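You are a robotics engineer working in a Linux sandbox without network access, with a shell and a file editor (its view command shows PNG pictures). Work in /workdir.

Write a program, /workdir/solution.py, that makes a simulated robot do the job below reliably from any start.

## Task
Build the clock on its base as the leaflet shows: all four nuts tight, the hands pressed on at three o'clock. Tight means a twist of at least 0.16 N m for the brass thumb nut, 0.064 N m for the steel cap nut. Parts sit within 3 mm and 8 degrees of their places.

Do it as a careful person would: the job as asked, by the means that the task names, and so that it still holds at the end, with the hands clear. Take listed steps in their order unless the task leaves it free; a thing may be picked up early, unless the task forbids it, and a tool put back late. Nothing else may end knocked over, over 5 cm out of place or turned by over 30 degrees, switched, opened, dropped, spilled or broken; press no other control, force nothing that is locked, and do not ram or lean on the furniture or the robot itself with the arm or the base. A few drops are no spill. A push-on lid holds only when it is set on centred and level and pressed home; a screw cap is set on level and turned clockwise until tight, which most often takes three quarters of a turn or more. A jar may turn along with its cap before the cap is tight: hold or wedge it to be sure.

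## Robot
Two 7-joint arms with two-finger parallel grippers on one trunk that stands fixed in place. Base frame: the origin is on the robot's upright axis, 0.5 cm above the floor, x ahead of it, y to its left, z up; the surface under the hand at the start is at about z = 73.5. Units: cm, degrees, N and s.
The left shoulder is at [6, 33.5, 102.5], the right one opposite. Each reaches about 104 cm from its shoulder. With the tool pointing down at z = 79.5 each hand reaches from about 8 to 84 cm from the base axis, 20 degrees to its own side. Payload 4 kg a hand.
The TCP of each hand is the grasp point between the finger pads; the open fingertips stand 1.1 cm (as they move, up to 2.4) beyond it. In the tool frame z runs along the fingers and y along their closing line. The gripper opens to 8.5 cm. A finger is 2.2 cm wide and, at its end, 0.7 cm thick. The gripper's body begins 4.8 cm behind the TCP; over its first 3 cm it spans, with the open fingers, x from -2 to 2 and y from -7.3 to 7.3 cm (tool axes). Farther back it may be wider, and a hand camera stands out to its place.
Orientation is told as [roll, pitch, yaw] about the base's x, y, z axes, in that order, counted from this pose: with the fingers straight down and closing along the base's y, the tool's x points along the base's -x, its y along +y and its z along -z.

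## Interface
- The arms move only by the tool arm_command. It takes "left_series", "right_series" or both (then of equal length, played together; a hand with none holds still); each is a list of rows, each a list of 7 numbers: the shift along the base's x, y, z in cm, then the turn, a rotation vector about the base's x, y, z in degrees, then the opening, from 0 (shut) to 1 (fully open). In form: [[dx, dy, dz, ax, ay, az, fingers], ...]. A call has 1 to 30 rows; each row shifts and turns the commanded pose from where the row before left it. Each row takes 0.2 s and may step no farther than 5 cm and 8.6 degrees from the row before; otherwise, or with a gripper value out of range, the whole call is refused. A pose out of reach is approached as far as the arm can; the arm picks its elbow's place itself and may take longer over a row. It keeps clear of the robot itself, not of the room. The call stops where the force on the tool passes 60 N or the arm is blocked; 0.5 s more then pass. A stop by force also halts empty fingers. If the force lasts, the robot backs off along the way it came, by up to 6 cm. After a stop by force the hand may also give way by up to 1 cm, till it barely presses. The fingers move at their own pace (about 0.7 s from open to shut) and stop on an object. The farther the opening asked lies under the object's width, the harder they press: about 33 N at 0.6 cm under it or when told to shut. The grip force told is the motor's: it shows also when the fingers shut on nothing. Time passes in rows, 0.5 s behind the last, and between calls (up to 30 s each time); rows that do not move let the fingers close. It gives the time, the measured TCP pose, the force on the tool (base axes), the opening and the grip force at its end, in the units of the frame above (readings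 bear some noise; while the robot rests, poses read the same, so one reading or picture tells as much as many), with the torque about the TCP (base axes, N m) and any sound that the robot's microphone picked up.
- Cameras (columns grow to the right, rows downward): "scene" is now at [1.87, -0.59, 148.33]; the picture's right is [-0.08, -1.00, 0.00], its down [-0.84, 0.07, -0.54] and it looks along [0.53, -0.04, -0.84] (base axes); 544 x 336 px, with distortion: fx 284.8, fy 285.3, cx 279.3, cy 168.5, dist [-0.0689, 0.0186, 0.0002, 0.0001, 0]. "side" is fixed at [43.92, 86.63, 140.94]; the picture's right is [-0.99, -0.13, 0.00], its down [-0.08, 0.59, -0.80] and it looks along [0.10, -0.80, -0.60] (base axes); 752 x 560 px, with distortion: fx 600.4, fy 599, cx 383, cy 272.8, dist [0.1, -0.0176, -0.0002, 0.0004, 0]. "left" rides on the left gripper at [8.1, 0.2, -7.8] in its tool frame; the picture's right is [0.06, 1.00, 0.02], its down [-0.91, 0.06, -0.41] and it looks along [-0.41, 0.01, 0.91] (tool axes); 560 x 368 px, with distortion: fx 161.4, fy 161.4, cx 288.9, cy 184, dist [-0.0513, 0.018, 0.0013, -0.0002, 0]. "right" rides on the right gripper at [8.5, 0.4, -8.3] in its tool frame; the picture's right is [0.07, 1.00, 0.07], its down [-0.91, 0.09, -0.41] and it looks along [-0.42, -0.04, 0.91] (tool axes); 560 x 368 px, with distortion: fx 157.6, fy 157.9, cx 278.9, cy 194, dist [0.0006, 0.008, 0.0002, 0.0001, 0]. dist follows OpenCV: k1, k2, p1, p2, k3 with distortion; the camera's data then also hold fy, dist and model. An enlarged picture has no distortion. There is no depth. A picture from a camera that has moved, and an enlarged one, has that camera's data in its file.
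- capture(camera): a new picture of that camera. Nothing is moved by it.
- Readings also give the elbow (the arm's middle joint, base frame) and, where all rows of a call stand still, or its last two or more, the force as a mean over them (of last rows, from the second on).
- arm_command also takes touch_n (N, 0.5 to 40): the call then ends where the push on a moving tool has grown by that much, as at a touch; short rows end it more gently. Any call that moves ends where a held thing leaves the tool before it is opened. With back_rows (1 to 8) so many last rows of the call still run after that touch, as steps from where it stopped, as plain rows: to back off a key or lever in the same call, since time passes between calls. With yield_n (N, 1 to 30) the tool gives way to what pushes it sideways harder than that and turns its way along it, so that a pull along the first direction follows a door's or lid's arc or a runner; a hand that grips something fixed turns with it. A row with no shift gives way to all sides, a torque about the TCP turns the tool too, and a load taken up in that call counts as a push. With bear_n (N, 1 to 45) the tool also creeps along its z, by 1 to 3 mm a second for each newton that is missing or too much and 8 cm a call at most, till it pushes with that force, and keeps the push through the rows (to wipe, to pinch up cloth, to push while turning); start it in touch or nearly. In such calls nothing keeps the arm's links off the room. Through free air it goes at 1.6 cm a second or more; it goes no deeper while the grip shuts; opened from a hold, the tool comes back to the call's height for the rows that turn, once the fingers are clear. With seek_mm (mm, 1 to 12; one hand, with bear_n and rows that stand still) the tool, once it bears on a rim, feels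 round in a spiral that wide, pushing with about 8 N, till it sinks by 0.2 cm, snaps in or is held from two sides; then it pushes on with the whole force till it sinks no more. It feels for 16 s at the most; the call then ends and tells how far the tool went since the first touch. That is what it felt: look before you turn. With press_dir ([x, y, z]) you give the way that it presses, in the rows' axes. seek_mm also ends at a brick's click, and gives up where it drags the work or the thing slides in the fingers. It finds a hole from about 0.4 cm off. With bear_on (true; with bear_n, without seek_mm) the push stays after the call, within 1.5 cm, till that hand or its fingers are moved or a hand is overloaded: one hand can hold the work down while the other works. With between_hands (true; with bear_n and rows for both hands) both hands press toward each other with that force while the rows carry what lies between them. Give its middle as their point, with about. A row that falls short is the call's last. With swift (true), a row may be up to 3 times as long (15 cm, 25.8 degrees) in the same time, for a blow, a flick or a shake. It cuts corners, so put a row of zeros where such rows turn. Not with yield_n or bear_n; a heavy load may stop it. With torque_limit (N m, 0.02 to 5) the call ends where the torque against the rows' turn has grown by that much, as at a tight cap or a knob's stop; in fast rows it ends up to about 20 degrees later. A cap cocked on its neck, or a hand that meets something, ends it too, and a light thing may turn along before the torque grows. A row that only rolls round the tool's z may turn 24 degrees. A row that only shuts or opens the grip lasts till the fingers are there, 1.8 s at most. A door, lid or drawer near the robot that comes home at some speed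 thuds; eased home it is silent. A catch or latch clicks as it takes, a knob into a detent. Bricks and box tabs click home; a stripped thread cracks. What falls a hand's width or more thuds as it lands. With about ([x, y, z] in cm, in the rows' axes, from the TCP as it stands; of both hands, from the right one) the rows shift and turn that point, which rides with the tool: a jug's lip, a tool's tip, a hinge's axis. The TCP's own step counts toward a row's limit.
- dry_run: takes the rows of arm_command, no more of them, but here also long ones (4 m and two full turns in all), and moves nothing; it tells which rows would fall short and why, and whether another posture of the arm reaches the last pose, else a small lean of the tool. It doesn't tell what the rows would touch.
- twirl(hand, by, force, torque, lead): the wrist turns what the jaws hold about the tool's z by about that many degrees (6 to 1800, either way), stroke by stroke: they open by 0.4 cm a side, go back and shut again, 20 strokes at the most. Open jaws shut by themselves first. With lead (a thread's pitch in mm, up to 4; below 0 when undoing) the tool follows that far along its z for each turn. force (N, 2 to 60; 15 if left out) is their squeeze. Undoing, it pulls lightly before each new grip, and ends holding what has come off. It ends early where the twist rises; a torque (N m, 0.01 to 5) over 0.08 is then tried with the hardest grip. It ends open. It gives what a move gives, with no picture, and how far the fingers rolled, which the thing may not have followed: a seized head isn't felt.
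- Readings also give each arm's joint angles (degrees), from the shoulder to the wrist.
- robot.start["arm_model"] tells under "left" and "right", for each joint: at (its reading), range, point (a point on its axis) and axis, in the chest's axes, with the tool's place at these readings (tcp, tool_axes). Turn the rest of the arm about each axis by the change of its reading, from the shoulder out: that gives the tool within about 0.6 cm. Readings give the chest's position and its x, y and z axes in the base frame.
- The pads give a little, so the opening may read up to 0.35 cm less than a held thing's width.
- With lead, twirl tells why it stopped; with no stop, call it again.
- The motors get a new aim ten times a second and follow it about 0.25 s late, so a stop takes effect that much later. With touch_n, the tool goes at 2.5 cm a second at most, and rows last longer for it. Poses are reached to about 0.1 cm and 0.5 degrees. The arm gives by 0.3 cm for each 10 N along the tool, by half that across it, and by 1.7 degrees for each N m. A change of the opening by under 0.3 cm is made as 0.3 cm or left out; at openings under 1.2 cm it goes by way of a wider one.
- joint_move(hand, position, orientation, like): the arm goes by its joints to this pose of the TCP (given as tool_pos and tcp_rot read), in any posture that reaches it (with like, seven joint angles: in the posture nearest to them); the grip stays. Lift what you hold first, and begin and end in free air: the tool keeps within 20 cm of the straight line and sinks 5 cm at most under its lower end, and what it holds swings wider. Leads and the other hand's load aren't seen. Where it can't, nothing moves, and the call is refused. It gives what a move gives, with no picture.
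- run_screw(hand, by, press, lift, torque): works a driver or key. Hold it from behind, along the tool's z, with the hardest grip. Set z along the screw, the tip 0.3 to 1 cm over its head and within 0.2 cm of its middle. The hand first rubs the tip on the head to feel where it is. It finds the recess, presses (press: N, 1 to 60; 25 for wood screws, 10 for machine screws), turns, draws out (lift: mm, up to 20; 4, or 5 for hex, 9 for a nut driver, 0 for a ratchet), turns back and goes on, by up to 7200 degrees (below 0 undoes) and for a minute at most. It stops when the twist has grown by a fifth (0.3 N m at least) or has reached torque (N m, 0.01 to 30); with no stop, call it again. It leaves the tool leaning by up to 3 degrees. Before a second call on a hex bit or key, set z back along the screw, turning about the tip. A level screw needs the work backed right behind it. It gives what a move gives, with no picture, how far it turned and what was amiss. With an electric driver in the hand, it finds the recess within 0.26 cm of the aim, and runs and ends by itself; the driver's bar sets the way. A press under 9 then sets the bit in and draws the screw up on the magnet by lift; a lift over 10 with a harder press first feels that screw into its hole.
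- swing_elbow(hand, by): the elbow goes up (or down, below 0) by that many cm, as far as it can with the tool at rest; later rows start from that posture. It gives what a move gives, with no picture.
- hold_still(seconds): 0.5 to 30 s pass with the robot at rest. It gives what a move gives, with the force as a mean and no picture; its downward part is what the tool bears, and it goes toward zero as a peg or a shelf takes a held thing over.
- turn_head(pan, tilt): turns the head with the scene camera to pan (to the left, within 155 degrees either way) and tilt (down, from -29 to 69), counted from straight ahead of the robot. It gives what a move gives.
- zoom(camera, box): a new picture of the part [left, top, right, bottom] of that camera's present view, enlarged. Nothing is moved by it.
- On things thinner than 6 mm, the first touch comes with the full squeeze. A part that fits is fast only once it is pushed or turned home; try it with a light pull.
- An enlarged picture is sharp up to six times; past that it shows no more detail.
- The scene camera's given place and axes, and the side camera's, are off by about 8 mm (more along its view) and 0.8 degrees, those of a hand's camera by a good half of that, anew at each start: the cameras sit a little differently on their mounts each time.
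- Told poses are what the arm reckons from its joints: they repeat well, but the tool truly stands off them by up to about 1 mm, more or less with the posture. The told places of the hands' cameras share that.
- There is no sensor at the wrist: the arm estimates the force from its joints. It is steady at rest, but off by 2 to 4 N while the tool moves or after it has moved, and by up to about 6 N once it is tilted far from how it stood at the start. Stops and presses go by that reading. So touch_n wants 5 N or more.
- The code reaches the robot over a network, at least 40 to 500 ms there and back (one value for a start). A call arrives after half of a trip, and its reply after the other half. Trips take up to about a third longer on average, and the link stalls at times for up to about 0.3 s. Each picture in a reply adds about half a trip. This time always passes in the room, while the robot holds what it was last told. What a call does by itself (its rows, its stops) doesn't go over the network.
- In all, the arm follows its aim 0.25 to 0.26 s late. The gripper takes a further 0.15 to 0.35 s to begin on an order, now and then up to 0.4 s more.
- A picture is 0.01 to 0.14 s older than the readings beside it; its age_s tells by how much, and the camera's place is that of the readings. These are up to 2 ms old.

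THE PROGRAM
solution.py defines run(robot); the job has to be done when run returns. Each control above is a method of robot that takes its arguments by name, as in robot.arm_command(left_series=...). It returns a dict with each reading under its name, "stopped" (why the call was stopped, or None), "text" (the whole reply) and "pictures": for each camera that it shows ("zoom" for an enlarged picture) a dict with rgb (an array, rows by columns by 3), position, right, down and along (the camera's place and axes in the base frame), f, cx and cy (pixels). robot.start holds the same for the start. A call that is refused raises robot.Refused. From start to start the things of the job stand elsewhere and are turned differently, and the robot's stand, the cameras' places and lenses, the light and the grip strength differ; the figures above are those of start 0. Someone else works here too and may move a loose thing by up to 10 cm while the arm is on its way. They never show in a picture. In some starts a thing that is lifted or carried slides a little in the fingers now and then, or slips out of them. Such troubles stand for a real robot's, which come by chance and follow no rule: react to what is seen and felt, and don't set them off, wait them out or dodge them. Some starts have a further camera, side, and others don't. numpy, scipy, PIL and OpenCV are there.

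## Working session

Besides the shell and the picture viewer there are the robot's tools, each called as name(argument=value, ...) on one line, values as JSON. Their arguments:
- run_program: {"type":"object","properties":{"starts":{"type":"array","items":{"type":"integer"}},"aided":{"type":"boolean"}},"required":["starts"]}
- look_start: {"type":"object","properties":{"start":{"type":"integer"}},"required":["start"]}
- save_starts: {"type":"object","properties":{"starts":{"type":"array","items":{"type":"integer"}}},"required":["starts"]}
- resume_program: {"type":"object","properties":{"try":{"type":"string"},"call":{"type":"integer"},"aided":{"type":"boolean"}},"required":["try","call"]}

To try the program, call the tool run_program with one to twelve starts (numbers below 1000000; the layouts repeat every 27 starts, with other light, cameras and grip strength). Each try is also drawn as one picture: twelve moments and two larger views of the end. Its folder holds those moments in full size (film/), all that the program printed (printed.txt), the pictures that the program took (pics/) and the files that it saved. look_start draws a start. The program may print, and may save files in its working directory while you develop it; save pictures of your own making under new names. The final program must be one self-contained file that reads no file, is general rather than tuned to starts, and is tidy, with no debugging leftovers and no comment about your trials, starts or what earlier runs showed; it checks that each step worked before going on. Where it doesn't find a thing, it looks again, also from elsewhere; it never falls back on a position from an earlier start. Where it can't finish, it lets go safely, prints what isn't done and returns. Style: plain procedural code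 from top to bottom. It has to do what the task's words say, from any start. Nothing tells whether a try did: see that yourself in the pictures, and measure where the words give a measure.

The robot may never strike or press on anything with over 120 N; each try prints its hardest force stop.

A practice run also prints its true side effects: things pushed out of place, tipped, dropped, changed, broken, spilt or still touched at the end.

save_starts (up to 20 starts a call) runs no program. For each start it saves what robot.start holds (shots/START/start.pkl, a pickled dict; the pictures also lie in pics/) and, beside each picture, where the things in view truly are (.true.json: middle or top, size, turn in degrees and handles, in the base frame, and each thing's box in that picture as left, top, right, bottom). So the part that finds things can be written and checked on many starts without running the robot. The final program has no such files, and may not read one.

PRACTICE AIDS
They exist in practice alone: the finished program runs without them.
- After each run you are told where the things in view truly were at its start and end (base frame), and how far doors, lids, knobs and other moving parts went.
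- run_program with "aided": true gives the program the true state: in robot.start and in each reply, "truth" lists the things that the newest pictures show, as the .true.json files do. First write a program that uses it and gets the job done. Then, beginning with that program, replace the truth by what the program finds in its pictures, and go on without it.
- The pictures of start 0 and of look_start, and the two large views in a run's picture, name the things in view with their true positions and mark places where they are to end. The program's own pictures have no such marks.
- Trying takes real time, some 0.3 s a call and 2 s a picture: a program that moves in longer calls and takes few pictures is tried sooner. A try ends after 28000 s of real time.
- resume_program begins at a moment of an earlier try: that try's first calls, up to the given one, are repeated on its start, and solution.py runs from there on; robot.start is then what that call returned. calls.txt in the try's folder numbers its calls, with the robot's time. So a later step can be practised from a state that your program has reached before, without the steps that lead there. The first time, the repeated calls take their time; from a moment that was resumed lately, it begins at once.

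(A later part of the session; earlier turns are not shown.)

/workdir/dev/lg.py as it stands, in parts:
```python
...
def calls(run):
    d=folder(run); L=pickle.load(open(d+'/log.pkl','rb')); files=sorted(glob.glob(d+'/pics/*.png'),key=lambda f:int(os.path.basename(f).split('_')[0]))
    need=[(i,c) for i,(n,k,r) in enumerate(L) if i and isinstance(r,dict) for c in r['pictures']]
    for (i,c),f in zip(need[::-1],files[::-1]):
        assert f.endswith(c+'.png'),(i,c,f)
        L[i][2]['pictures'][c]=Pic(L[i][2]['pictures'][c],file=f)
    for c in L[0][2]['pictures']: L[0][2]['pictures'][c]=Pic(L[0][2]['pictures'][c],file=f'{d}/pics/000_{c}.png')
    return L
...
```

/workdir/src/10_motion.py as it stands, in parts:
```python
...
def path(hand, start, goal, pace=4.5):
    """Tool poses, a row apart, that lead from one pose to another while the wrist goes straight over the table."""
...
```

```bash
cd /workdir; for s in 54 55 58; do tail -7 runs/014_start$s/notes.txt | cut -c1-170; done; grep -v "survey\|calibrate\|state\|stroke \|settle\|spot" runs/014_start59/notes.txt | sed -e 's/  */ /g; s/0\././g; s/ t[0-9]* / /' | cut -c1-130
```

```text
           ~~~~~~~~~~~~^^
Refused: it found no way there; nothing moved

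#28 t36 calls 28 real 33 cpu 6
           ~~~~~~~~~~~~^^
Refused: it found no way there; nothing moved

#30 t41 calls 30 real 35 cpu 5
           ~~~~~~~~~~~~^^
Refused: it found no way there; nothing moved

#27 t43 calls 27 real 32 cpu 5
#106 == barrel barrel direct left 5.34 [-7. 32. .] -42.0 6.85 2.1
#112 inspect barrel .58 off [-.03 .04 .14] tilt 0 lean .0
#116 take barrel [.03 .01 .01] 5.34
#124 locate 7 [.01 .01 .03] [-.06 .1 . ] off [-.05 .04 .02] .1 tilt 0
#125 in hand barrel .54 [-.02 . -. ] lean .0 off [.02 .03 .13] tilt 0 5.34
#128 in hand barrel .51 [ .02 .01 -. ] lean .0 off [-.02 .02 .21] tilt 0 5.34
#130 gate 0 -.55 [.2, -1.3, -3.8]
#131 lowered 2.12 2.1 [-.7, -1.5, -4.0] 5.34
#137 seated barrel .52 [-.03 -. .09] -.0 true off [-.09 -.03 .07] tilt 1
#137 == centre wheel centre direct left 2.47 [-1. 32. .] -21.9 2.65 0
#143 inspect centre wheel .72 off [-.01 . .03] tilt 0 lean .0
#147 take centre wheel [-.03 .06 -.04] 1.17
#153 locate 6 [.01 .02 .03] [-.01 -. .01] off [-.05 .04 .03] .1 tilt 0
#154 in hand centre wheel .58 [-.02 -.03 -. ] lean .0 off [-.06 .05 .02] tilt 1 1.17
#157 in hand centre wheel .48 [.01 .01 . ] lean .0 off [-.05 .09 .15] tilt 1 1.17
#159 gate 0 -.59 [-.5, .4, -2.0]
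#160 lowered .01 0 [-.1, -1.2, 1.4] 1.17
#166 seated centre wheel .62 [ .01 .04 -.04] -.0 true off [-.05 .04 .06] tilt 0
#166 == third wheel third direct left 2.57 [4. 32. -.] -11.89 2.65 0
#172 inspect third wheel .67 off [-.04 -.01 .12] tilt 0 lean .0
#176 take third wheel [-.04 .02 .03] 1.25
#185 locate 9 [.02 .02 .02] [. .01 .02] off [-.05 .06 .05] .1 tilt 0
#186 in hand third wheel .62 [.01 .01 . ] lean .0 off [.01 .06 .13] tilt 1 1.25
#189 in hand third wheel .54 [ .01 -.05 . ] lean .0 off [. .08 .22] tilt 1 1.25
#190 gate 0 -.62 [-.2, -1.0, -.6]
#191 lowered .01 0 [.0, -1.3, -1.3] 1.25
#197 seated third wheel .64 [ .04 .01 -.03] .0 true off [-.01 .08 .08] tilt 1
#197 == escape wheel escape direct right 1.62 [5. 22. .] 48.12 2.65 0
#204 inspect escape wheel .66 off [ .05 -.11 .07] tilt 0 lean .0
#208 take escape wheel [-.02 -.07 .01] 1.21
#215 locate 9 [.01 .02 .03] [ .08 -.12 -.03] off [ .03 -.07 .02] .0 tilt 0
#216 in hand escape wheel .6 [-.06 .04 -. ] lean .0 off [ .05 -.13 .05] tilt 1 1.21
#219 in hand escape wheel .59 [ .04 -.03 . ] lean .0 off [ .1 -.13 .08] tilt 1 1.21
#221 gate 0 -.55 [.7, .7, .3]
#222 lowered .11 0 [-1.4, 1.2, 3.3] 1.21
#228 seated escape wheel .61 [-.02 -.02 . ] -.0 true off [ .04 -.16 -.03] tilt 1
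#228 == anchor anchor direct right 1.08 [-84. -. .] 68.01 2.65 0
#234 inspect anchor .8 off [ .04 -.11 .01] -.5 tilt 0 lean .0
#238 take anchor [. .04 .06] 1.29
#248 locate 12 [.02 .02 .03] [ .01 -. -.01] off [ .03 -.07 .01] -.0 tilt 0
#249 in hand anchor .66 [-.1 -.01 . ] lean .0 off [-. -.15 -.1 ] -1.3 tilt 0 1.29
#252 in hand anchor .67 [ .04 -.02 . ] lean .0 off [ .04 -.17 -.11] -.4 tilt 0 1.29
#257 gate 0 -.6 [-1.2, 1.4, 1.2]
#258 lowered .04 0 [-.9, .9, 3.5] 1.29
#264 seated anchor .72 [-. -.07 .04] .94 true off [-.03 -.14 -.04] -1.0 tilt 0
#264 == bell bell direct left 3.42 [-5. 32. .] -22.03 6.2 0
#265 >> ['right hand out of reach, approached as far as the arm can: row 14 (row 14: joint 1 at its end (1 is ']
#272 inspect bell .65 off [-.03 .03 .01] tilt 0 lean .0
#276 take bell [-.04 -.01 -. ] 4.8
#286 locate 7 [.02 .04 .05] [-.09 .11 .02] off [-.06 .04 .03] .1 tilt 0
#287 in hand bell .7 [-.01 -.02 . ] lean .0 off [-.06 -. .03] tilt 0 4.8
#290 in hand bell .68 [-.03 -.01 . ] lean .0 off [-.07 .03 -.08] tilt 0 4.8
#297 gate 0 -.52 [1.9, -1.5, -.9]
#298 lowered .07 0 [1.1, .3, .2] 4.8
#304 seated bell .63 [ .09 -.01 .12] .0 true off [-. .12 -.07] tilt 0
#304 == bridge centre direct right 3.24 [8.53 32. . ] 68.07 3.6 0
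#311 inspect bridge .89 off [ .03 -.12 . ] -.2 tilt 0 lean .0
#315 take bridge [ .06 -.04 -.02] 2.18
#329 locate 9 [.02 .02 .03] [ .09 -.11 -.06] off [ .03 -.07 -.03] -.0 tilt 0
#330 in hand bridge .6 [ .11 -.03 . ] lean .0 off [ .09 -.04 .13] .2 tilt 0 2.18
#333 in hand bridge .69 [-.06 -.02 -. ] lean .0 off [ .02 -.05 .07] .3 tilt 0 2.18
#337 gate 0 -.54 [-1.2, .1, -4.4]
#339 in hand bridge .64 [-.11 .02 . ] lean .0 off [ .02 -.16 -.01] -.3 tilt 0 2.18
#346 gate 0 -.56 [-.6, 1.0, -4.1]
#347 lowered .1 0 [.7, .2, .1] 2.18
#353 seated bridge .64 [-.05 .02 -.09] -.18 true off [-.07 -.07 -.06] 18.0 tilt 0
#353 == thumb nut three direct right .77 [1. -. .] 7.98 3.6 0
#359 inspect thumb nut .75 off [ .03 -.14 .06] tilt 0 lean .0
#363 take thumb nut [-. -.05 .02] 2.26
#375 locate 12 [.01 .02 .77] [. .01 .04] off [ .03 -.06 .01] .0 tilt 0
#376 in hand thumb nut .86 [ .06 -.04 -. ] lean .0 off [ .02 -.12 .11] tilt 0 2.26
#379 in hand thumb nut .89 [-.03 .03 -. ] lean .0 off [ .03 -.13 -.01] tilt 0 2.26
#382 gate 0 -.58 [-1.2, 1.6, .0]
#384 lowered .69 0 [-.8, 2.2, 1.0] 2.26
#390 seated thumb nut .64 [-.02 .01 .69] .0 true off [ .01 -.1 -.62] tilt 0
#390 strokes right -.0 [. . 2.67] 12.52 230
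#402 locate 12 [.01 .03 .33] [ .02 -.01 -.01] off [ .05 -.07 -. ] .0 tilt 0
#487 >> ['stopped in row 2 (right hand): the held thing left the tool; the commanded pose is now the measured ']
#510 seated thumb nut .62 [-.11 -.02 .04] -.0 true off [-.06 -.21 -.03] tilt 0
#510 TIGHT True
#510 == thumb nut nine direct left 2.33 [-8. 32. .] -21.95 3.6 0
#517 inspect thumb nut .75 off [-.04 -. .16] tilt 0 lean .0
#521 take thumb nut [-.06 -. -.02] 2.26
#529 locate 9 [.01 .02 .02] [-.05 .21 .03] off [-.09 .04 .02] .1 tilt 0
#530 in hand thumb nut .61 [ .05 -.04 . ] lean .0 off [-.04 .03 .25] tilt 0 2.26
#533 in hand thumb nut .57 [-.03 .07 . ] lean .0 off [-.04 -.01 .2 ] tilt 0 2.26
#538 gate 0 -.51 [.4, -1.9, -.5]
#540 lowered .79 0 [1.6, -.7, .4] 2.26
#546 seated thumb nut .77 [-.01 -.03 .61] -.0 true off [ . -.01 -.61] tilt 0
#546 strokes left 32.0 [-.94 . 2.82] 17.38 80
#558 locate 7 [.01 .01 .01] [-.01 .01 -.01] off [-.1 .05 .02] .1 tilt 0
#769 seated thumb nut .71 [-.03 -.18 .09] .0 true off [ .1 -.1 -.01] tilt 0
#769 TIGHT True
#769 == thumb nut bell direct right 2.62 [-7. 32. .] 28.1 3.6 0
#776 inspect thumb nut .75 off [-.02 -.11 .05] tilt 0 lean .0
#780 take thumb nut [-.02 -.01 -.01] 2.26
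#789 locate 4 [.01 .01 .02] [ .01 -.03 -.02] off [ .01 -.08 -. ] -.6 tilt 0
#790 in hand thumb nut .67 [-.04 .02 . ] lean .0 off [ .02 -.14 -.01] tilt 0 2.26
#793 in hand thumb nut .6 [ .04 -.07 -. ] lean .0 off [ .02 -.1 .06] tilt 0 2.26
#796 gate 0 -.53 [-.1, .8, -1.1]
#798 lowered .73 0 [-3.0, 1.7, -1.0] 2.26
#804 seated thumb nut .73 [.01 .02 .71] .0 true off [ .02 -.06 -.7 ] tilt 0
#804 strokes right 32.0 [-.94 . 2.82] 41.4 40
#813 locate 4 [.02 .02 .03] [-.01 . -.03] off [-. -.08 -.04] -.7 tilt 0
#1176 >> ['stopped in row 5 (right hand): the held thing left the tool; the commanded pose is now the measured ']
#1189 >> ['stopped in row 4 (right hand): the held thing left the tool; the commanded pose is now the measured ']
#1200 >> ['stopped in row 4 (right hand): the held thing left the tool; the commanded pose is now the measured ']
#1206 >> ['stopped in row 5 (right hand): the held thing left the tool; the commanded pose is now the measured ']
#1231 seated thumb nut .67 [-.06 .04 .14] -.0 true off [ .02 -.17 -.14] tilt 0
#1231 TIGHT True
#1231 == hour wheel centre direct left 2.37 [4. 32. -.] -21.65 2.9 0
#1238 inspect hour wheel .61 off [-.03 -.02 .17] tilt 0 lean .0
#1242 take hour wheel [ .03 .03 -.06] 1.48
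#1250 locate 9 [.01 .01 .02] [-.02 .13 .04] off [-.02 .05 -. ] -.5 tilt 0
#1251 in hand hour wheel .5 [ .02 -.02 -. ] lean .0 off [-.03 -.01 .15] tilt 0 1.48
#1254 in hand hour wheel .55 [-.01 -.03 -. ] lean .0 off [-.01 . .18] tilt 0 1.48
#1257 gate 0 -.62 [1.2, -1.0, -1.7]
#1258 lowered .18 0 [-.3, 1.2, 1.0] 1.48
#1264 seated hour wheel .49 [. .03 .1 ] -.0 true off [-.12 .05 -.03] tilt 0
#1264 == dial centre direct right .48 [-44.45 -. . ] -71.47 3.9 0
#1271 inspect dial .79 off [-.03 -.18 -.06] .7 tilt 0 lean .0
#1275 take dial [.05 .1 . ] 2.5
#1287 locate 9 [.01 .02 .02] [ .1 -.12 .03] off [ .08 -.07 .03] -.6 tilt 0
#1288 in hand dial .66 [-.06 .04 -. ] lean .0 off [ .05 -.14 .07] .3 tilt 0 2.5
#1291 in hand dial .64 [.01 .01 . ] lean .0 off [ .05 -.11 .1 ] .2 tilt 0 2.5
#1296 gate 0 -.54 [-2.8, 2.1, 1.0]
#1297 lowered -.07 0 [-1.7, 1.9, .5] 2.46
#1303 seated dial .76 [-. -. -.15] .15 true off [ .08 -.07 .13] -.6 tilt 0
#1303 == hour hand centre direct right 1.78 [-106. 22. .] 58.42 2.9 0
#1309 inspect hour hand .74 off [-. -.1 -. ] .0 tilt 0 lean .0
#1313 take hour hand [-.03 . -.04] 1.48
#1319 locate 5 [.01 .01 .02] [-.02 . -.02] off [ .06 -.06 .01] -.6 tilt 0
#1320 in hand hour hand .68 [-.03 -.05 . ] lean .0 off [-. -.04 .02] .0 tilt 1 1.48
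#1323 in hand hour hand .67 [.03 .02 .01] lean .0 off [ .06 -.07 .04] .4 tilt 1 1.48
#1325 gate 0 -.52 [-1.4, 2.1, 1.5]
#1326 lowered .14 0 [-2.9, 1.8, 1.6] 1.48
#1327 press 10 .12 
#1328 >> ['heard: snap']
#1328 press 16 -.34 heard: snap
#1334 seated hour hand .6 [-.01 .01 -.04] .62 true off [-. -.15 -.04] -.6 tilt 0
#1334 == minute hand centre direct right 2.05 [-144. 12. .] 38.41 2.9 0
#1340 inspect minute hand .8 off [-.01 -.13 .04] .2 tilt 0 lean .0
#1344 take minute hand [.01 .03 .1 ] 1.4
#1351 locate 6 [.01 .02 .02] [ .02 -. -. ] off [ .09 -.07 .01] -.6 tilt 0
#1352 in hand minute hand .39 [-.01 .01 -. ] lean .0 off [ .05 -.11 -.03] 7.6 tilt 0 1.4
#1355 in hand minute hand .43 [-.04 .01 -.01] lean .0 off [ .05 -.12 -.01] 5.9 tilt 0 1.4
#1361 gate 0 -.59 [-1.5, 1.2, 1.1]
#1362 lowered .14 0 [-3.1, .8, 1.4] 1.4
#1363 press 10 .11 
#1364 >> ['heard: snap']
#1364 press 16 -.31 heard: snap
#1370 seated minute hand .4 [ .01 -.01 .01] -.7 true off [-.02 -.12 -.04] 7.4 tilt 0
#1370 == cap nut centre direct right 1.28 [4. 12. -.] 18.45 3.2 0
#1376 inspect cap nut .37 off [-8.47 .44 .11] tilt 0 lean .0
#1380 take cap nut [-.05 .01 -.08] .0
#1380 LOST cap nut
#1393 == cap nut centre direct right 1.29 [4. 12. -.] 18.45 3.2 0
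#1399 inspect cap nut .57 off [ .07 -.07 .02] tilt 0 lean .0
#1403 take cap nut [-.04 .03 -.03] 1.76
#1410 locate 6 [.02 .03 .04] [-.01 -.02 .02] off [ .08 -.09 .03] -.5 tilt 0
#1411 in hand cap nut .77 [-.01 .01 . ] lean .0 off [ .07 -.13 -.03] tilt 1 1.76
#1414 in hand cap nut .78 [.03 .03 . ] lean .0 off [-.01 -.13 .01] tilt 1 1.76
#1418 gate 0 -.41 [-1.0, 4.0, 2.1]
#1419 lowered .59 0 [-.7, 3.4, 1.2] 1.76
#1425 seated cap nut .67 [-. -. .6] -.0 true off [ .08 -.09 -.62] tilt 0
#1425 strokes right 32.0 [-.97 . 2.87] 78.16 120
#1432 locate 5 [.02 .03 .53] [-.1 .07 -.03] off [-.02 -.02 . ] -1.0 tilt 0
#1574 seated cap nut .77 [-.01 .07 .05] -.0 true off [-.02 -.02 -.05] tilt 0
#1574 TIGHT False
#1575 calls 1575 real 2390 cpu 61
```

```bash
cd /workdir && cat > dev/n.sh <<'E'
#!/bin/bash
# n.sh RUN START [grep pattern] [from call] [to call]
awk -v a=${4:-0} -v b=${5:-99999} '/^#/{n=substr($1,2)+0} n>=a&&n<=b' /workdir/runs/$(printf %03d $1)_start$2/notes.txt | grep -E "${3:-.}" | sed -e 's/  */ /g; s/\([^0-9]\)0\./\1./g; s/ t[0-9]* / /' | cut -c1-${W:-140}
E
chmod +x dev/n.sh; for s in 54 55 58; do dev/n.sh 14 $s '^#' | head -4; done; python3 - <<'E'
import sys; sys.path.insert(0,'/workdir/dev')
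from env import *
for s in (54,55,58):
    L=calls(f'14_{s}')
    for i,c in enumerate(L):
        if c[0]=='arm_command': print(s,i,c[2]['left_tool_pos'],c[2]['left_tcp_rot'],c[2]['left_joint angles'],[l[60:] for l in c[2]['text'].split('\n') if 'reach' in l])
L=calls('14_56'); last=None
for i,c in enumerate(L):
    for t in c[2].get('truth',[]) if c[2]['pictures'] else []:
        if t['name']=='black anchor' and t['yaw']!=last: last=t['yaw']; print(i,last,end='; ')
E
echo; dev/n.sh 14 56 'anchor|== '; dev/n.sh 14 56 . 1130 | tail -14; dev/n.sh 14 62 . 980 | tail -12; dev/n.sh 14 59 'stroke ' 1425
```

```text
#20 calibrate left 10 [-.03 . . -.41 .21 .11] [52.62 -4.79 73.27] [.01 .06]
#27 calibrate left 11 [-.23 .21 .13 -.46 .27 .04] [52.34 -4.94 73.25] [.01 .02]
#28 >> ['left hand out of reach, approached as far as the arm can: row 7 (row 7: joint 4 at its end (1 is at ']
#28 REFUSED joint_move it found no way there; nothing moved
#21 calibrate left 12 [ .05 -.02 -.05 -.36 .11 .07] [67.35 13.48 72.62] [.01 .02]
#29 calibrate left 12 [ .21 -.36 -.13 -.37 .1 .16] [67.54 13.81 72.58] [.01 .02]
#30 >> ['left hand out of reach, approached as far as the arm can: row 7 (row 7: joint 4 at its end (1 is at ']
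#30 REFUSED joint_move it found no way there; nothing moved
#19 calibrate left 10 [-.03 .04 . .06 .26 .13] [65.3 19.47 74.94] [.02 .06]
#26 calibrate left 11 [-.33 .23 .15 .12 .43 -.09] [65.02 19.26 74.9 ] [.01 .02]
#27 >> ['left hand out of reach, approached as far as the arm can: row 8 (row 8: joint 4 at its end (1 is at ']
#27 REFUSED joint_move it found no way there; nothing moved
54 8 [48.58, -10.67, 94.09] [0.0, 5.2, -119.7] [35.7, 51.1, -32.4, 52.9, 29.3, 84.4, -122.1] []
54 21 [49.16, -5.55, 93.32] [-0.3, 25.1, -174.4] [31.3, 38.7, -36.4, 86.7, 53.2, 61.1, -92.5] []
54 28 [36.11, 9.47, 92.69] [0.1, 39.7, 152.5] [6.1, 10.4, -47.1, 145.0, 114.9, 24.0, -132.0] ['w 7 (row 7: joint 4 at its end (1 is at the shoulder); short by 0.3 cm and 1.0 degrees)']
55 8 [67.51, 7.26, 94.67] [-0.2, 5.0, -96.1] [22.4, 59.9, -11.3, 27.5, 14.3, 95.1, -111.2] []
55 22 [63.4, 11.8, 92.7] [-0.1, 25.1, -152.8] [21.8, 38.8, -15.4, 80.6, 39.2, 55.0, -81.4] []
55 30 [44.67, 21.9, 91.9] [0.0, 41.0, 171.2] [-0.9, 12.0, -27.6, 144.9, 134.9, 22.3, -146.8] ['w 7 (row 7: joint 4 at its end (1 is at the shoulder); short by 1.6 cm and 3.0 degrees)']
58 8 [64.21, 11.36, 96.21] [-0.1, 5.4, -94.6] [18.1, 49.7, -13.2, 46.4, 15.0, 87.0, -113.4] []
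58 20 [62.52, 17.23, 94.94] [-0.1, 25.0, -148.5] [15.3, 34.5, -18.1, 84.4, 39.4, 56.1, -81.6] []
58 27 [42.68, 25.16, 94.32] [0.0, 40.6, 176.7] [-35.1, 6.2, -59.7, 145.0, 112.8, 19.3, -126.8] ['w 8 (row 8: joint 4 at its end (1 is at the shoulder); short by 2.7 cm and 4.0 degrees)']
0 -47.0; 258 -86.0; 269 -92.0; 483 -93.0; 702 -94.0; 950 -95.0; 
#118 survey anchor .75 [ 60.79 -27.57 73.27] off [-. .05 .07] -1.0 tilt 0
#118 == barrel barrel direct left 3.21 [50. 32. .] -76.06 6.85 0
#151 == centre wheel centre direct left 2.54 [-40. 32. .] -56.14 2.65 0
#181 == third wheel third direct left 3.75 [20. 42. -.] 3.92 2.65 0
#214 == escape wheel escape direct left 3.41 [20. 32. .] -26.0 2.65 0
#245 == anchor anchor direct right .75 [-48. -. .] -86.1 2.65 0
#248 spot anchor .74 off [ .14 -.03 .07] .5 tilt 0
#252 inspect anchor .79 off [ .12 -.04 .06] .4 tilt 0 lean .0
#256 take anchor [ .01 -.04 .02] 1.29
#266 in hand anchor .59 [-.03 . . ] lean .0 off [ . -.04 .03] 6.1 tilt 0 1.29
#269 in hand anchor .56 [ .01 -.02 . ] lean .0 off [ .03 -.1 .07] 5.9 tilt 0 1.29
#278 seated anchor .66 [-.01 .06 .05] -6.04 true off [ .13 -.08 .02] 6.0 tilt 1
#278 == bell bell direct right 1.39 [10. 22. .] 4.0 6.2 0
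#312 == bridge centre direct right 2.72 [71.1 . -. ] 93.87 3.6 0
#360 == thumb nut three direct right .79 [80. -. .] 3.95 3.6 0
#486 == thumb nut nine direct right 1.3 [-90. 12. .] 23.92 3.6 0
#705 == thumb nut bell direct left 1.52 [-30. 22. .] -26.19 3.6 0
#953 == hour wheel centre direct right 1.59 [40. 22. .] 3.92 2.9 0
#989 == dial centre direct right .09 [-44.8 . . ] -36.04 3.9 0
#1028 == hour hand centre direct right 1.01 [26. -. .] -75.99 2.9 0
#1058 == minute hand centre direct right 1.03 [-16. 12. .] -16.07 2.9 0
#1093 == cap nut centre direct right .88 [-10. -. .] 23.96 3.2 0
#1131 seated cap nut .71 [-. .01 .64] -.0 true off [ .05 -. -.55] tilt 0
#1131 strokes right -.0 [. . 2.74] 135.32 240
#1141 locate 6 [.02 .05 .65] [-.04 . . ] off [.01 . .1 ] .0 tilt 0
#1147 settle .06 [ .02 -.02 -.05] .0
#1149 stroke 201 True .12 [2.9, -.6, .6] [.11, .17, -.1] 1.75
#1155 settle .04 [ .01 -.03 -.03] .0
#1157 stroke 240 False .06 [2.7, 1.6, .6] [.11, .27, -.12] 1.78
#1166 settle .07 [.01 .06 . ] .0
#1168 stroke 87 True .03 [1.8, -.1, .2] [.19, .14, -.02] 1.75
#1174 settle .04 [-.01 -.04 -.01] .0
#1176 stroke 15 True .03 [3.8, .1, 1.0] [.04, .2, -.02] 1.78
#1184 seated cap nut .72 [.01 .02 .43] .0 true off [ .01 . -.35] tilt 0
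#1184 TIGHT False
#1185 calls 1185 real 1642 cpu 61
#980 stroke 19 True .11 [.8, -2.0, 1.2] [.37, .01, .14] 1.77
#983 settle .03 [ .02 . -.03] .0
#985 stroke 240 False .04 [-1.1, -2.0, 1.7] [.2, -.12, .07] 1.77
#993 settle .07 [-.03 -.04 .02] .0
#995 stroke 67 True .02 [1.5, -1.5, 1.7] [.26, .06, .17] 1.77
#1000 settle .04 [-.01 .01 -.02] .0
#1002 stroke 71 True .0 [1.1, -.4, 2.3] [.35, .06, .03] 1.8
#1010 seated cap nut .68 [-.02 .06 .35] .0 true off [-.02 -.05 -.32] tilt 0
#1010 TIGHT False
#1011 calls 1011 real 1458 cpu 60
#1440 stroke 120 False .15 [2.8, -2.4, 1.3] [-.27, -.42, .03] 1.79
#1446 stroke 120 False .11 [-.6, -1.1, 1.2] [-.45, -.67, .04] 1.76
#1454 stroke 120 False .08 [4.5, .9, .9] [-.59, -.27, -.33] 1.76
#1461 stroke 120 False .05 [1.4, -.6, 1.4] [-.42, -.2, -.08] 1.76
#1466 stroke 72 True .03 [-.7, 2.9, .0] [-.43, -.5, -.23] 1.76
#1474 stroke 120 False -.01 [1.7, -1.5, .8] [-.49, -.35, -.14] 1.79
#1482 stroke 120 False -.04 [4.6, .4, 1.0] [-.39, -.32, -.11] 1.76
#1487 stroke 120 False -.07 [3.7, -.8, .6] [-.67, -.33, -.14] 1.76
#1495 stroke 120 False -.11 [1.7, .3, 1.7] [-.43, -.32, -.05] 1.76
#1502 stroke 120 False -.14 [3.0, -.3, -.4] [-.71, -.21, -.15] 1.76
#1512 stroke 120 False -.17 [3.8, .3, -.4] [-.57, -.42, -.05] 1.79
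#1518 stroke 120 False -.21 [.5, -1.2, 1.5] [-.34, -.52, .02] 1.76
#1524 stroke 120 False -.24 [2.5, -1.3, .5] [-.38, -.46, .02] 1.76
#1535 stroke 120 False -.27 [.6, .4, 1.0] [-.64, -.41, -.11] 1.79
#1543 stroke 121 False -.31 [1.5, .6, 1.1] [-.61, -.34, -.24] 1.76
#1551 stroke 120 False -.34 [3.6, -1.1, -.3] [-.47, -.45, .06] 1.76
#1560 stroke 120 False -.37 [2.2, .2, 2.0] [-.49, -.17, -.09] 1.79
#1566 stroke 120 False -.41 [4.6, -1.2, .3] [-.33, -.39, -.04] 1.79
```

```bash
cd /workdir && for s in 56 59 62; do echo; echo S$s; awk '/strokes/{printf "\n%s %s tilt %s len %s: ",$1,$4,$5,$NF} / stroke /{printf "%s%s ",$4,($5=="True"?"*":"")} /left the tool/{printf "LEFT"} /TIGHT/{printf "%s",$4}' runs/014_start$s/notes.txt; done; echo; python3 - <<'E'
import sys; sys.path.insert(0,'/workdir/dev')
from env import *
for s in (56,59,62):
  L=calls(f'14_{s}'); last={}; t=0; out={}
  for i,c in enumerate(L):
    t=c[2].get('time',t)
    for x in c[2].get('truth',[]) if c[2]['pictures'] else []:
        n=x['name']
        if n in('black anchor','steel escape wheel','clock base','clock bell') and x['yaw']!=last.get(n): last[n]=x['yaw']; out.setdefault(n,[]).append(f"{t:.0f}s:{x['yaw']:.0f}")
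  for n in out: print(s,n,' '.join(out[n]))
  print(max(c[2].get('right_grasp_force',0) for c in L),max(c[2].get('left_grasp_force',0) for c in L))
E
dev/n.sh 14 62 'press|hand .* off|anchor|LOST|gate [1-9]'; dev/n.sh 14 56 'press|in hand .* hand|LOST|gate [1-9]'
```

```text
S56

#397 right tilt -0.0 len 240: 240 240 240 240 240 240 240 240 240* 8* 12* True
#524 right tilt 12.0 len 120: 121 120 121 120* 120 121 120 40* 120 120 120 120 120 32* 121 121 120 120 120 76* 3* 3* True
#741 right tilt 22.0 len 100: 100 100 101 100 100 100 100 100 101 100 100 101 101 100 100 101 100 100 19* 100 101 100 101 84* 1* 2* True
#1131 right tilt -0.0 len 240: 201* 240 87* 15* False
S59

#390 right tilt -0.0 len 230: 230 230 230 230 230 230 230 47* 230 230 94* LEFT31 19* 99* True
#546 left tilt 32.0 len 80: 81 80 80 80 80 80 43* 80 80 80 80 80 80 80 80 80 80 80 80 80 80 80 81 80 69* 22* 25* True
#804 right tilt 32.0 len 40: 40 40 40 40 40 40 40 40 40 40 40 40 40 40 40 40 40 40 40 40 40 40 40 40 40 40 40 40 40 40 40 40 40 40 40 40 40 40 40 40 41 40 40 40* 40 40 40 40 LEFT41 11* LEFT31 12* LEFT30 LEFT40 12* 13* 12* True
#1425 right tilt 32.0 len 120: 120 120 120 120 72* 120 120 120 120 120 120 120 120 120 121 120 120 120 False
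S62

#401 right tilt -0.0 len 240: 240 240 240 240 240 240 240 240 240* 8* 12* True
#540 left tilt -0.0 len 240: 240 240 240 241 240 240 240 240 240* 27* 0* True
#677 left tilt -0.0 len 240: 240 240 240 240 240 240 240 240 240 32* 4* 0* True
#957 right tilt -0.0 len 240: 240 19* 240 67* 71* False
56 clock base 0s:-86
56 steel escape wheel 0s:6 250s:-40 253s:-41 256s:-40 266s:-43 931s:-44
56 black anchor 0s:-47 293s:-86 299s:-92 585s:-93 931s:-94 1311s:-95
56 clock bell 0s:88 328s:81
40.7 40.6
59 clock base 0s:-112 1133s:-111
59 steel escape wheel 0s:-75 272s:-76 289s:-75 499s:-77 724s:-78
59 black anchor 0s:95 316s:-112 324s:-111 724s:-108 1792s:-107 2352s:-106
59 clock bell 0s:69 370s:97
36.4 36.5
62 clock base 0s:-68
62 steel escape wheel 0s:31 282s:-17 447s:-16 943s:-15
62 black anchor 0s:42 330s:-68 336s:-69 447s:-65 489s:-64
62 clock bell 0s:167 373s:158
41.5 41.6
#119 survey minute hand .84 [ 72.19 -50.77 73.71] off [-.16 -.09 .01] -1.0 tilt 0
#119 survey hour hand .8 [ 53.75 -49.17 73.71] off [-.15 .04 .01] 2.0 tilt 0
#119 survey anchor .74 [ 56.97 -30.22 73.71] off [-.15 .09 .01] .0 tilt 0
#139 in hand barrel .75 [ .03 -.05 . ] lean .0 off [.01 .05 .09] tilt 0 5.25
#142 in hand barrel .74 [-.04 -. . ] lean .0 off [-.03 .02 .07] tilt 0 5.25
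#172 in hand centre wheel .73 [-.04 .01 . ] lean .0 off [.07 .01 .1 ] tilt 0 1.25
#175 in hand centre wheel .72 [-.01 . . ] lean .0 off [ .02 -.03 .1 ] tilt 0 1.25
#204 in hand third wheel .75 [.05 .01 . ] lean .0 off [ .04 -.01 .18] tilt 0 1.19
#207 in hand third wheel .72 [.01 .01 . ] lean .0 off [ .11 -.02 .16] tilt 0 1.19
#237 in hand escape wheel .72 [-.03 .04 . ] lean .0 off [ .13 -.02 .22] tilt 1 1.16
#240 in hand escape wheel .71 [ . -.02 . ] lean .0 off [ .05 -.03 .15] tilt 1 1.16
#251 == anchor anchor direct right .64 [42. -. .] -68.02 2.65 0
#254 spot anchor .79 off [-.01 .06 .01] .4 tilt 0
#258 inspect anchor .84 off [-.02 .06 .09] .3 tilt 0 lean .0
#262 take anchor [-.01 .06 .01] 1.28
#271 in hand anchor .57 [ .03 -.01 . ] lean .0 off [-.01 -.06 .07] .4 tilt 0 1.28
#274 in hand anchor .58 [-.06 . -. ] lean .0 off [.01 . .09] 2.0 tilt 0 1.28
#283 seated anchor .75 [.01 . .04] -.58 true off [ .05 -.01 -.03] .9 tilt 1
#307 in hand bell .63 [.03 .02 . ] lean .0 off [ .12 -.01 .18] tilt 0 4.81
#310 in hand bell .58 [.05 .02 . ] lean .0 off [ .16 -.01 .12] tilt 0 4.81
#346 in hand bridge .73 [ .01 -.08 . ] lean .0 off [-.08 -.01 -.06] .0 tilt 0 2.2
#349 in hand bridge .71 [-.03 .04 . ] lean .0 off [-.07 -.07 -.09] -.0 tilt 0 2.2
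#355 in hand bridge .72 [ .06 -.01 -. ] lean .0 off [-.04 .03 .04] -.3 tilt 1 2.2
#387 in hand thumb nut .9 [ .04 . -. ] lean .0 off [.03 .03 .04] tilt 1 2.29
#390 in hand thumb nut .92 [-.02 -.03 . ] lean .0 off [-.01 .03 .04] tilt 1 2.29
#527 in hand thumb nut .92 [ .01 -.06 . ] lean .0 off [.13 .05 .1 ] tilt 1 2.29
#530 in hand thumb nut .92 [ . .05 -. ] lean .0 off [ .11 -.05 .1 ] tilt 1 2.29
#665 in hand thumb nut .8 [ .06 -. . ] lean .0 off [ .15 -.02 .24] tilt 0 2.12
#668 in hand thumb nut .76 [-.01 -.01 . ] lean .0 off [ .12 -.04 .17] tilt 0 2.12
#800 in hand hour wheel .72 [-.03 -.01 . ] lean .0 off [ .01 -.03 -.03] tilt 1 1.48
#803 in hand hour wheel .73 [.03 .01 . ] lean .0 off [.02 .03 .06] tilt 1 1.48
#838 in hand dial .67 [ .16 -.07 . ] lean .0 off [-.09 .02 -.03] .2 tilt 0 2.49
#841 in hand dial .7 [.05 .02 . ] lean .0 off [-.05 -.02 .01] -.2 tilt 0 2.49
#851 spot hour hand .81 off [. .01 .01] .5 tilt 0
#855 inspect hour hand .79 off [ .01 -.01 .02] .5 tilt 0 lean .0
#868 in hand hour hand .73 [ .02 -.01 -. ] lean .0 off [-.03 -.04 -.02] .8 tilt 1 1.45
#871 in hand hour hand .76 [ .03 -.02 -. ] lean .0 off [-.06 .03 .05] .4 tilt 1 1.45
#877 press 10 .09 
#878 press 16 -.02 heard: snap
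#884 seated hour hand .69 [-.02 -.01 -.02] -3.67 true off [-.04 -.04 .06] 4.0 tilt 0
#886 spot minute hand .82 off [-. -.04 .01] -.5 tilt 0
#890 inspect minute hand .79 off [-.02 -.03 .04] -.4 tilt 0 lean .0
#902 in hand minute hand .76 [ .01 .02 -.01] lean 3.53 off [ .01 -.04 .09] .3 tilt 0 1.39
#905 in hand minute hand .74 [-.01 -.03 -.02] lean .0 off [-.02 .01 .09] .2 tilt 4 1.39
#908 press 10 -.01 heard: snap
#914 seated minute hand .69 [-.01 .01 -.02] -.2 true off [-.02 -. -.02] -.1 tilt 0
#935 in hand cap nut .82 [-.18 -.01 . ] lean .0 off [-.05 .11 .03] tilt 2 1.77
#938 in hand cap nut .83 [-. .02 . ] lean .0 off [-.08 .06 -. ] tilt 2 1.77
#943 in hand cap nut .81 [-.03 . . ] lean .0 off [-.06 .07 -.01] tilt 2 1.77
#949 gate 1 -.29 [1.0, .7, 1.8]
#1046 in hand hour hand .68 [ . -.02 -.05] lean .0 off [.02 . .09] .7 tilt 0 1.47
#1049 in hand hour hand .69 [ .05 -.02 -.03] lean 2.81 off [ .07 -.03 .05] .3 tilt 1 1.47
#1052 press 10 -.03 heard: snap
#1078 in hand minute hand .72 [ .04 .03 -.02] lean .0 off [ .06 -.07 .12] .0 tilt 0 1.4
#1081 in hand minute hand .71 [-.02 .03 -.03] lean .0 off [ .06 -.05 .12] .2 tilt 0 1.4
#1086 press 10 .15 
#1087 press 16 .01 heard: snap
```

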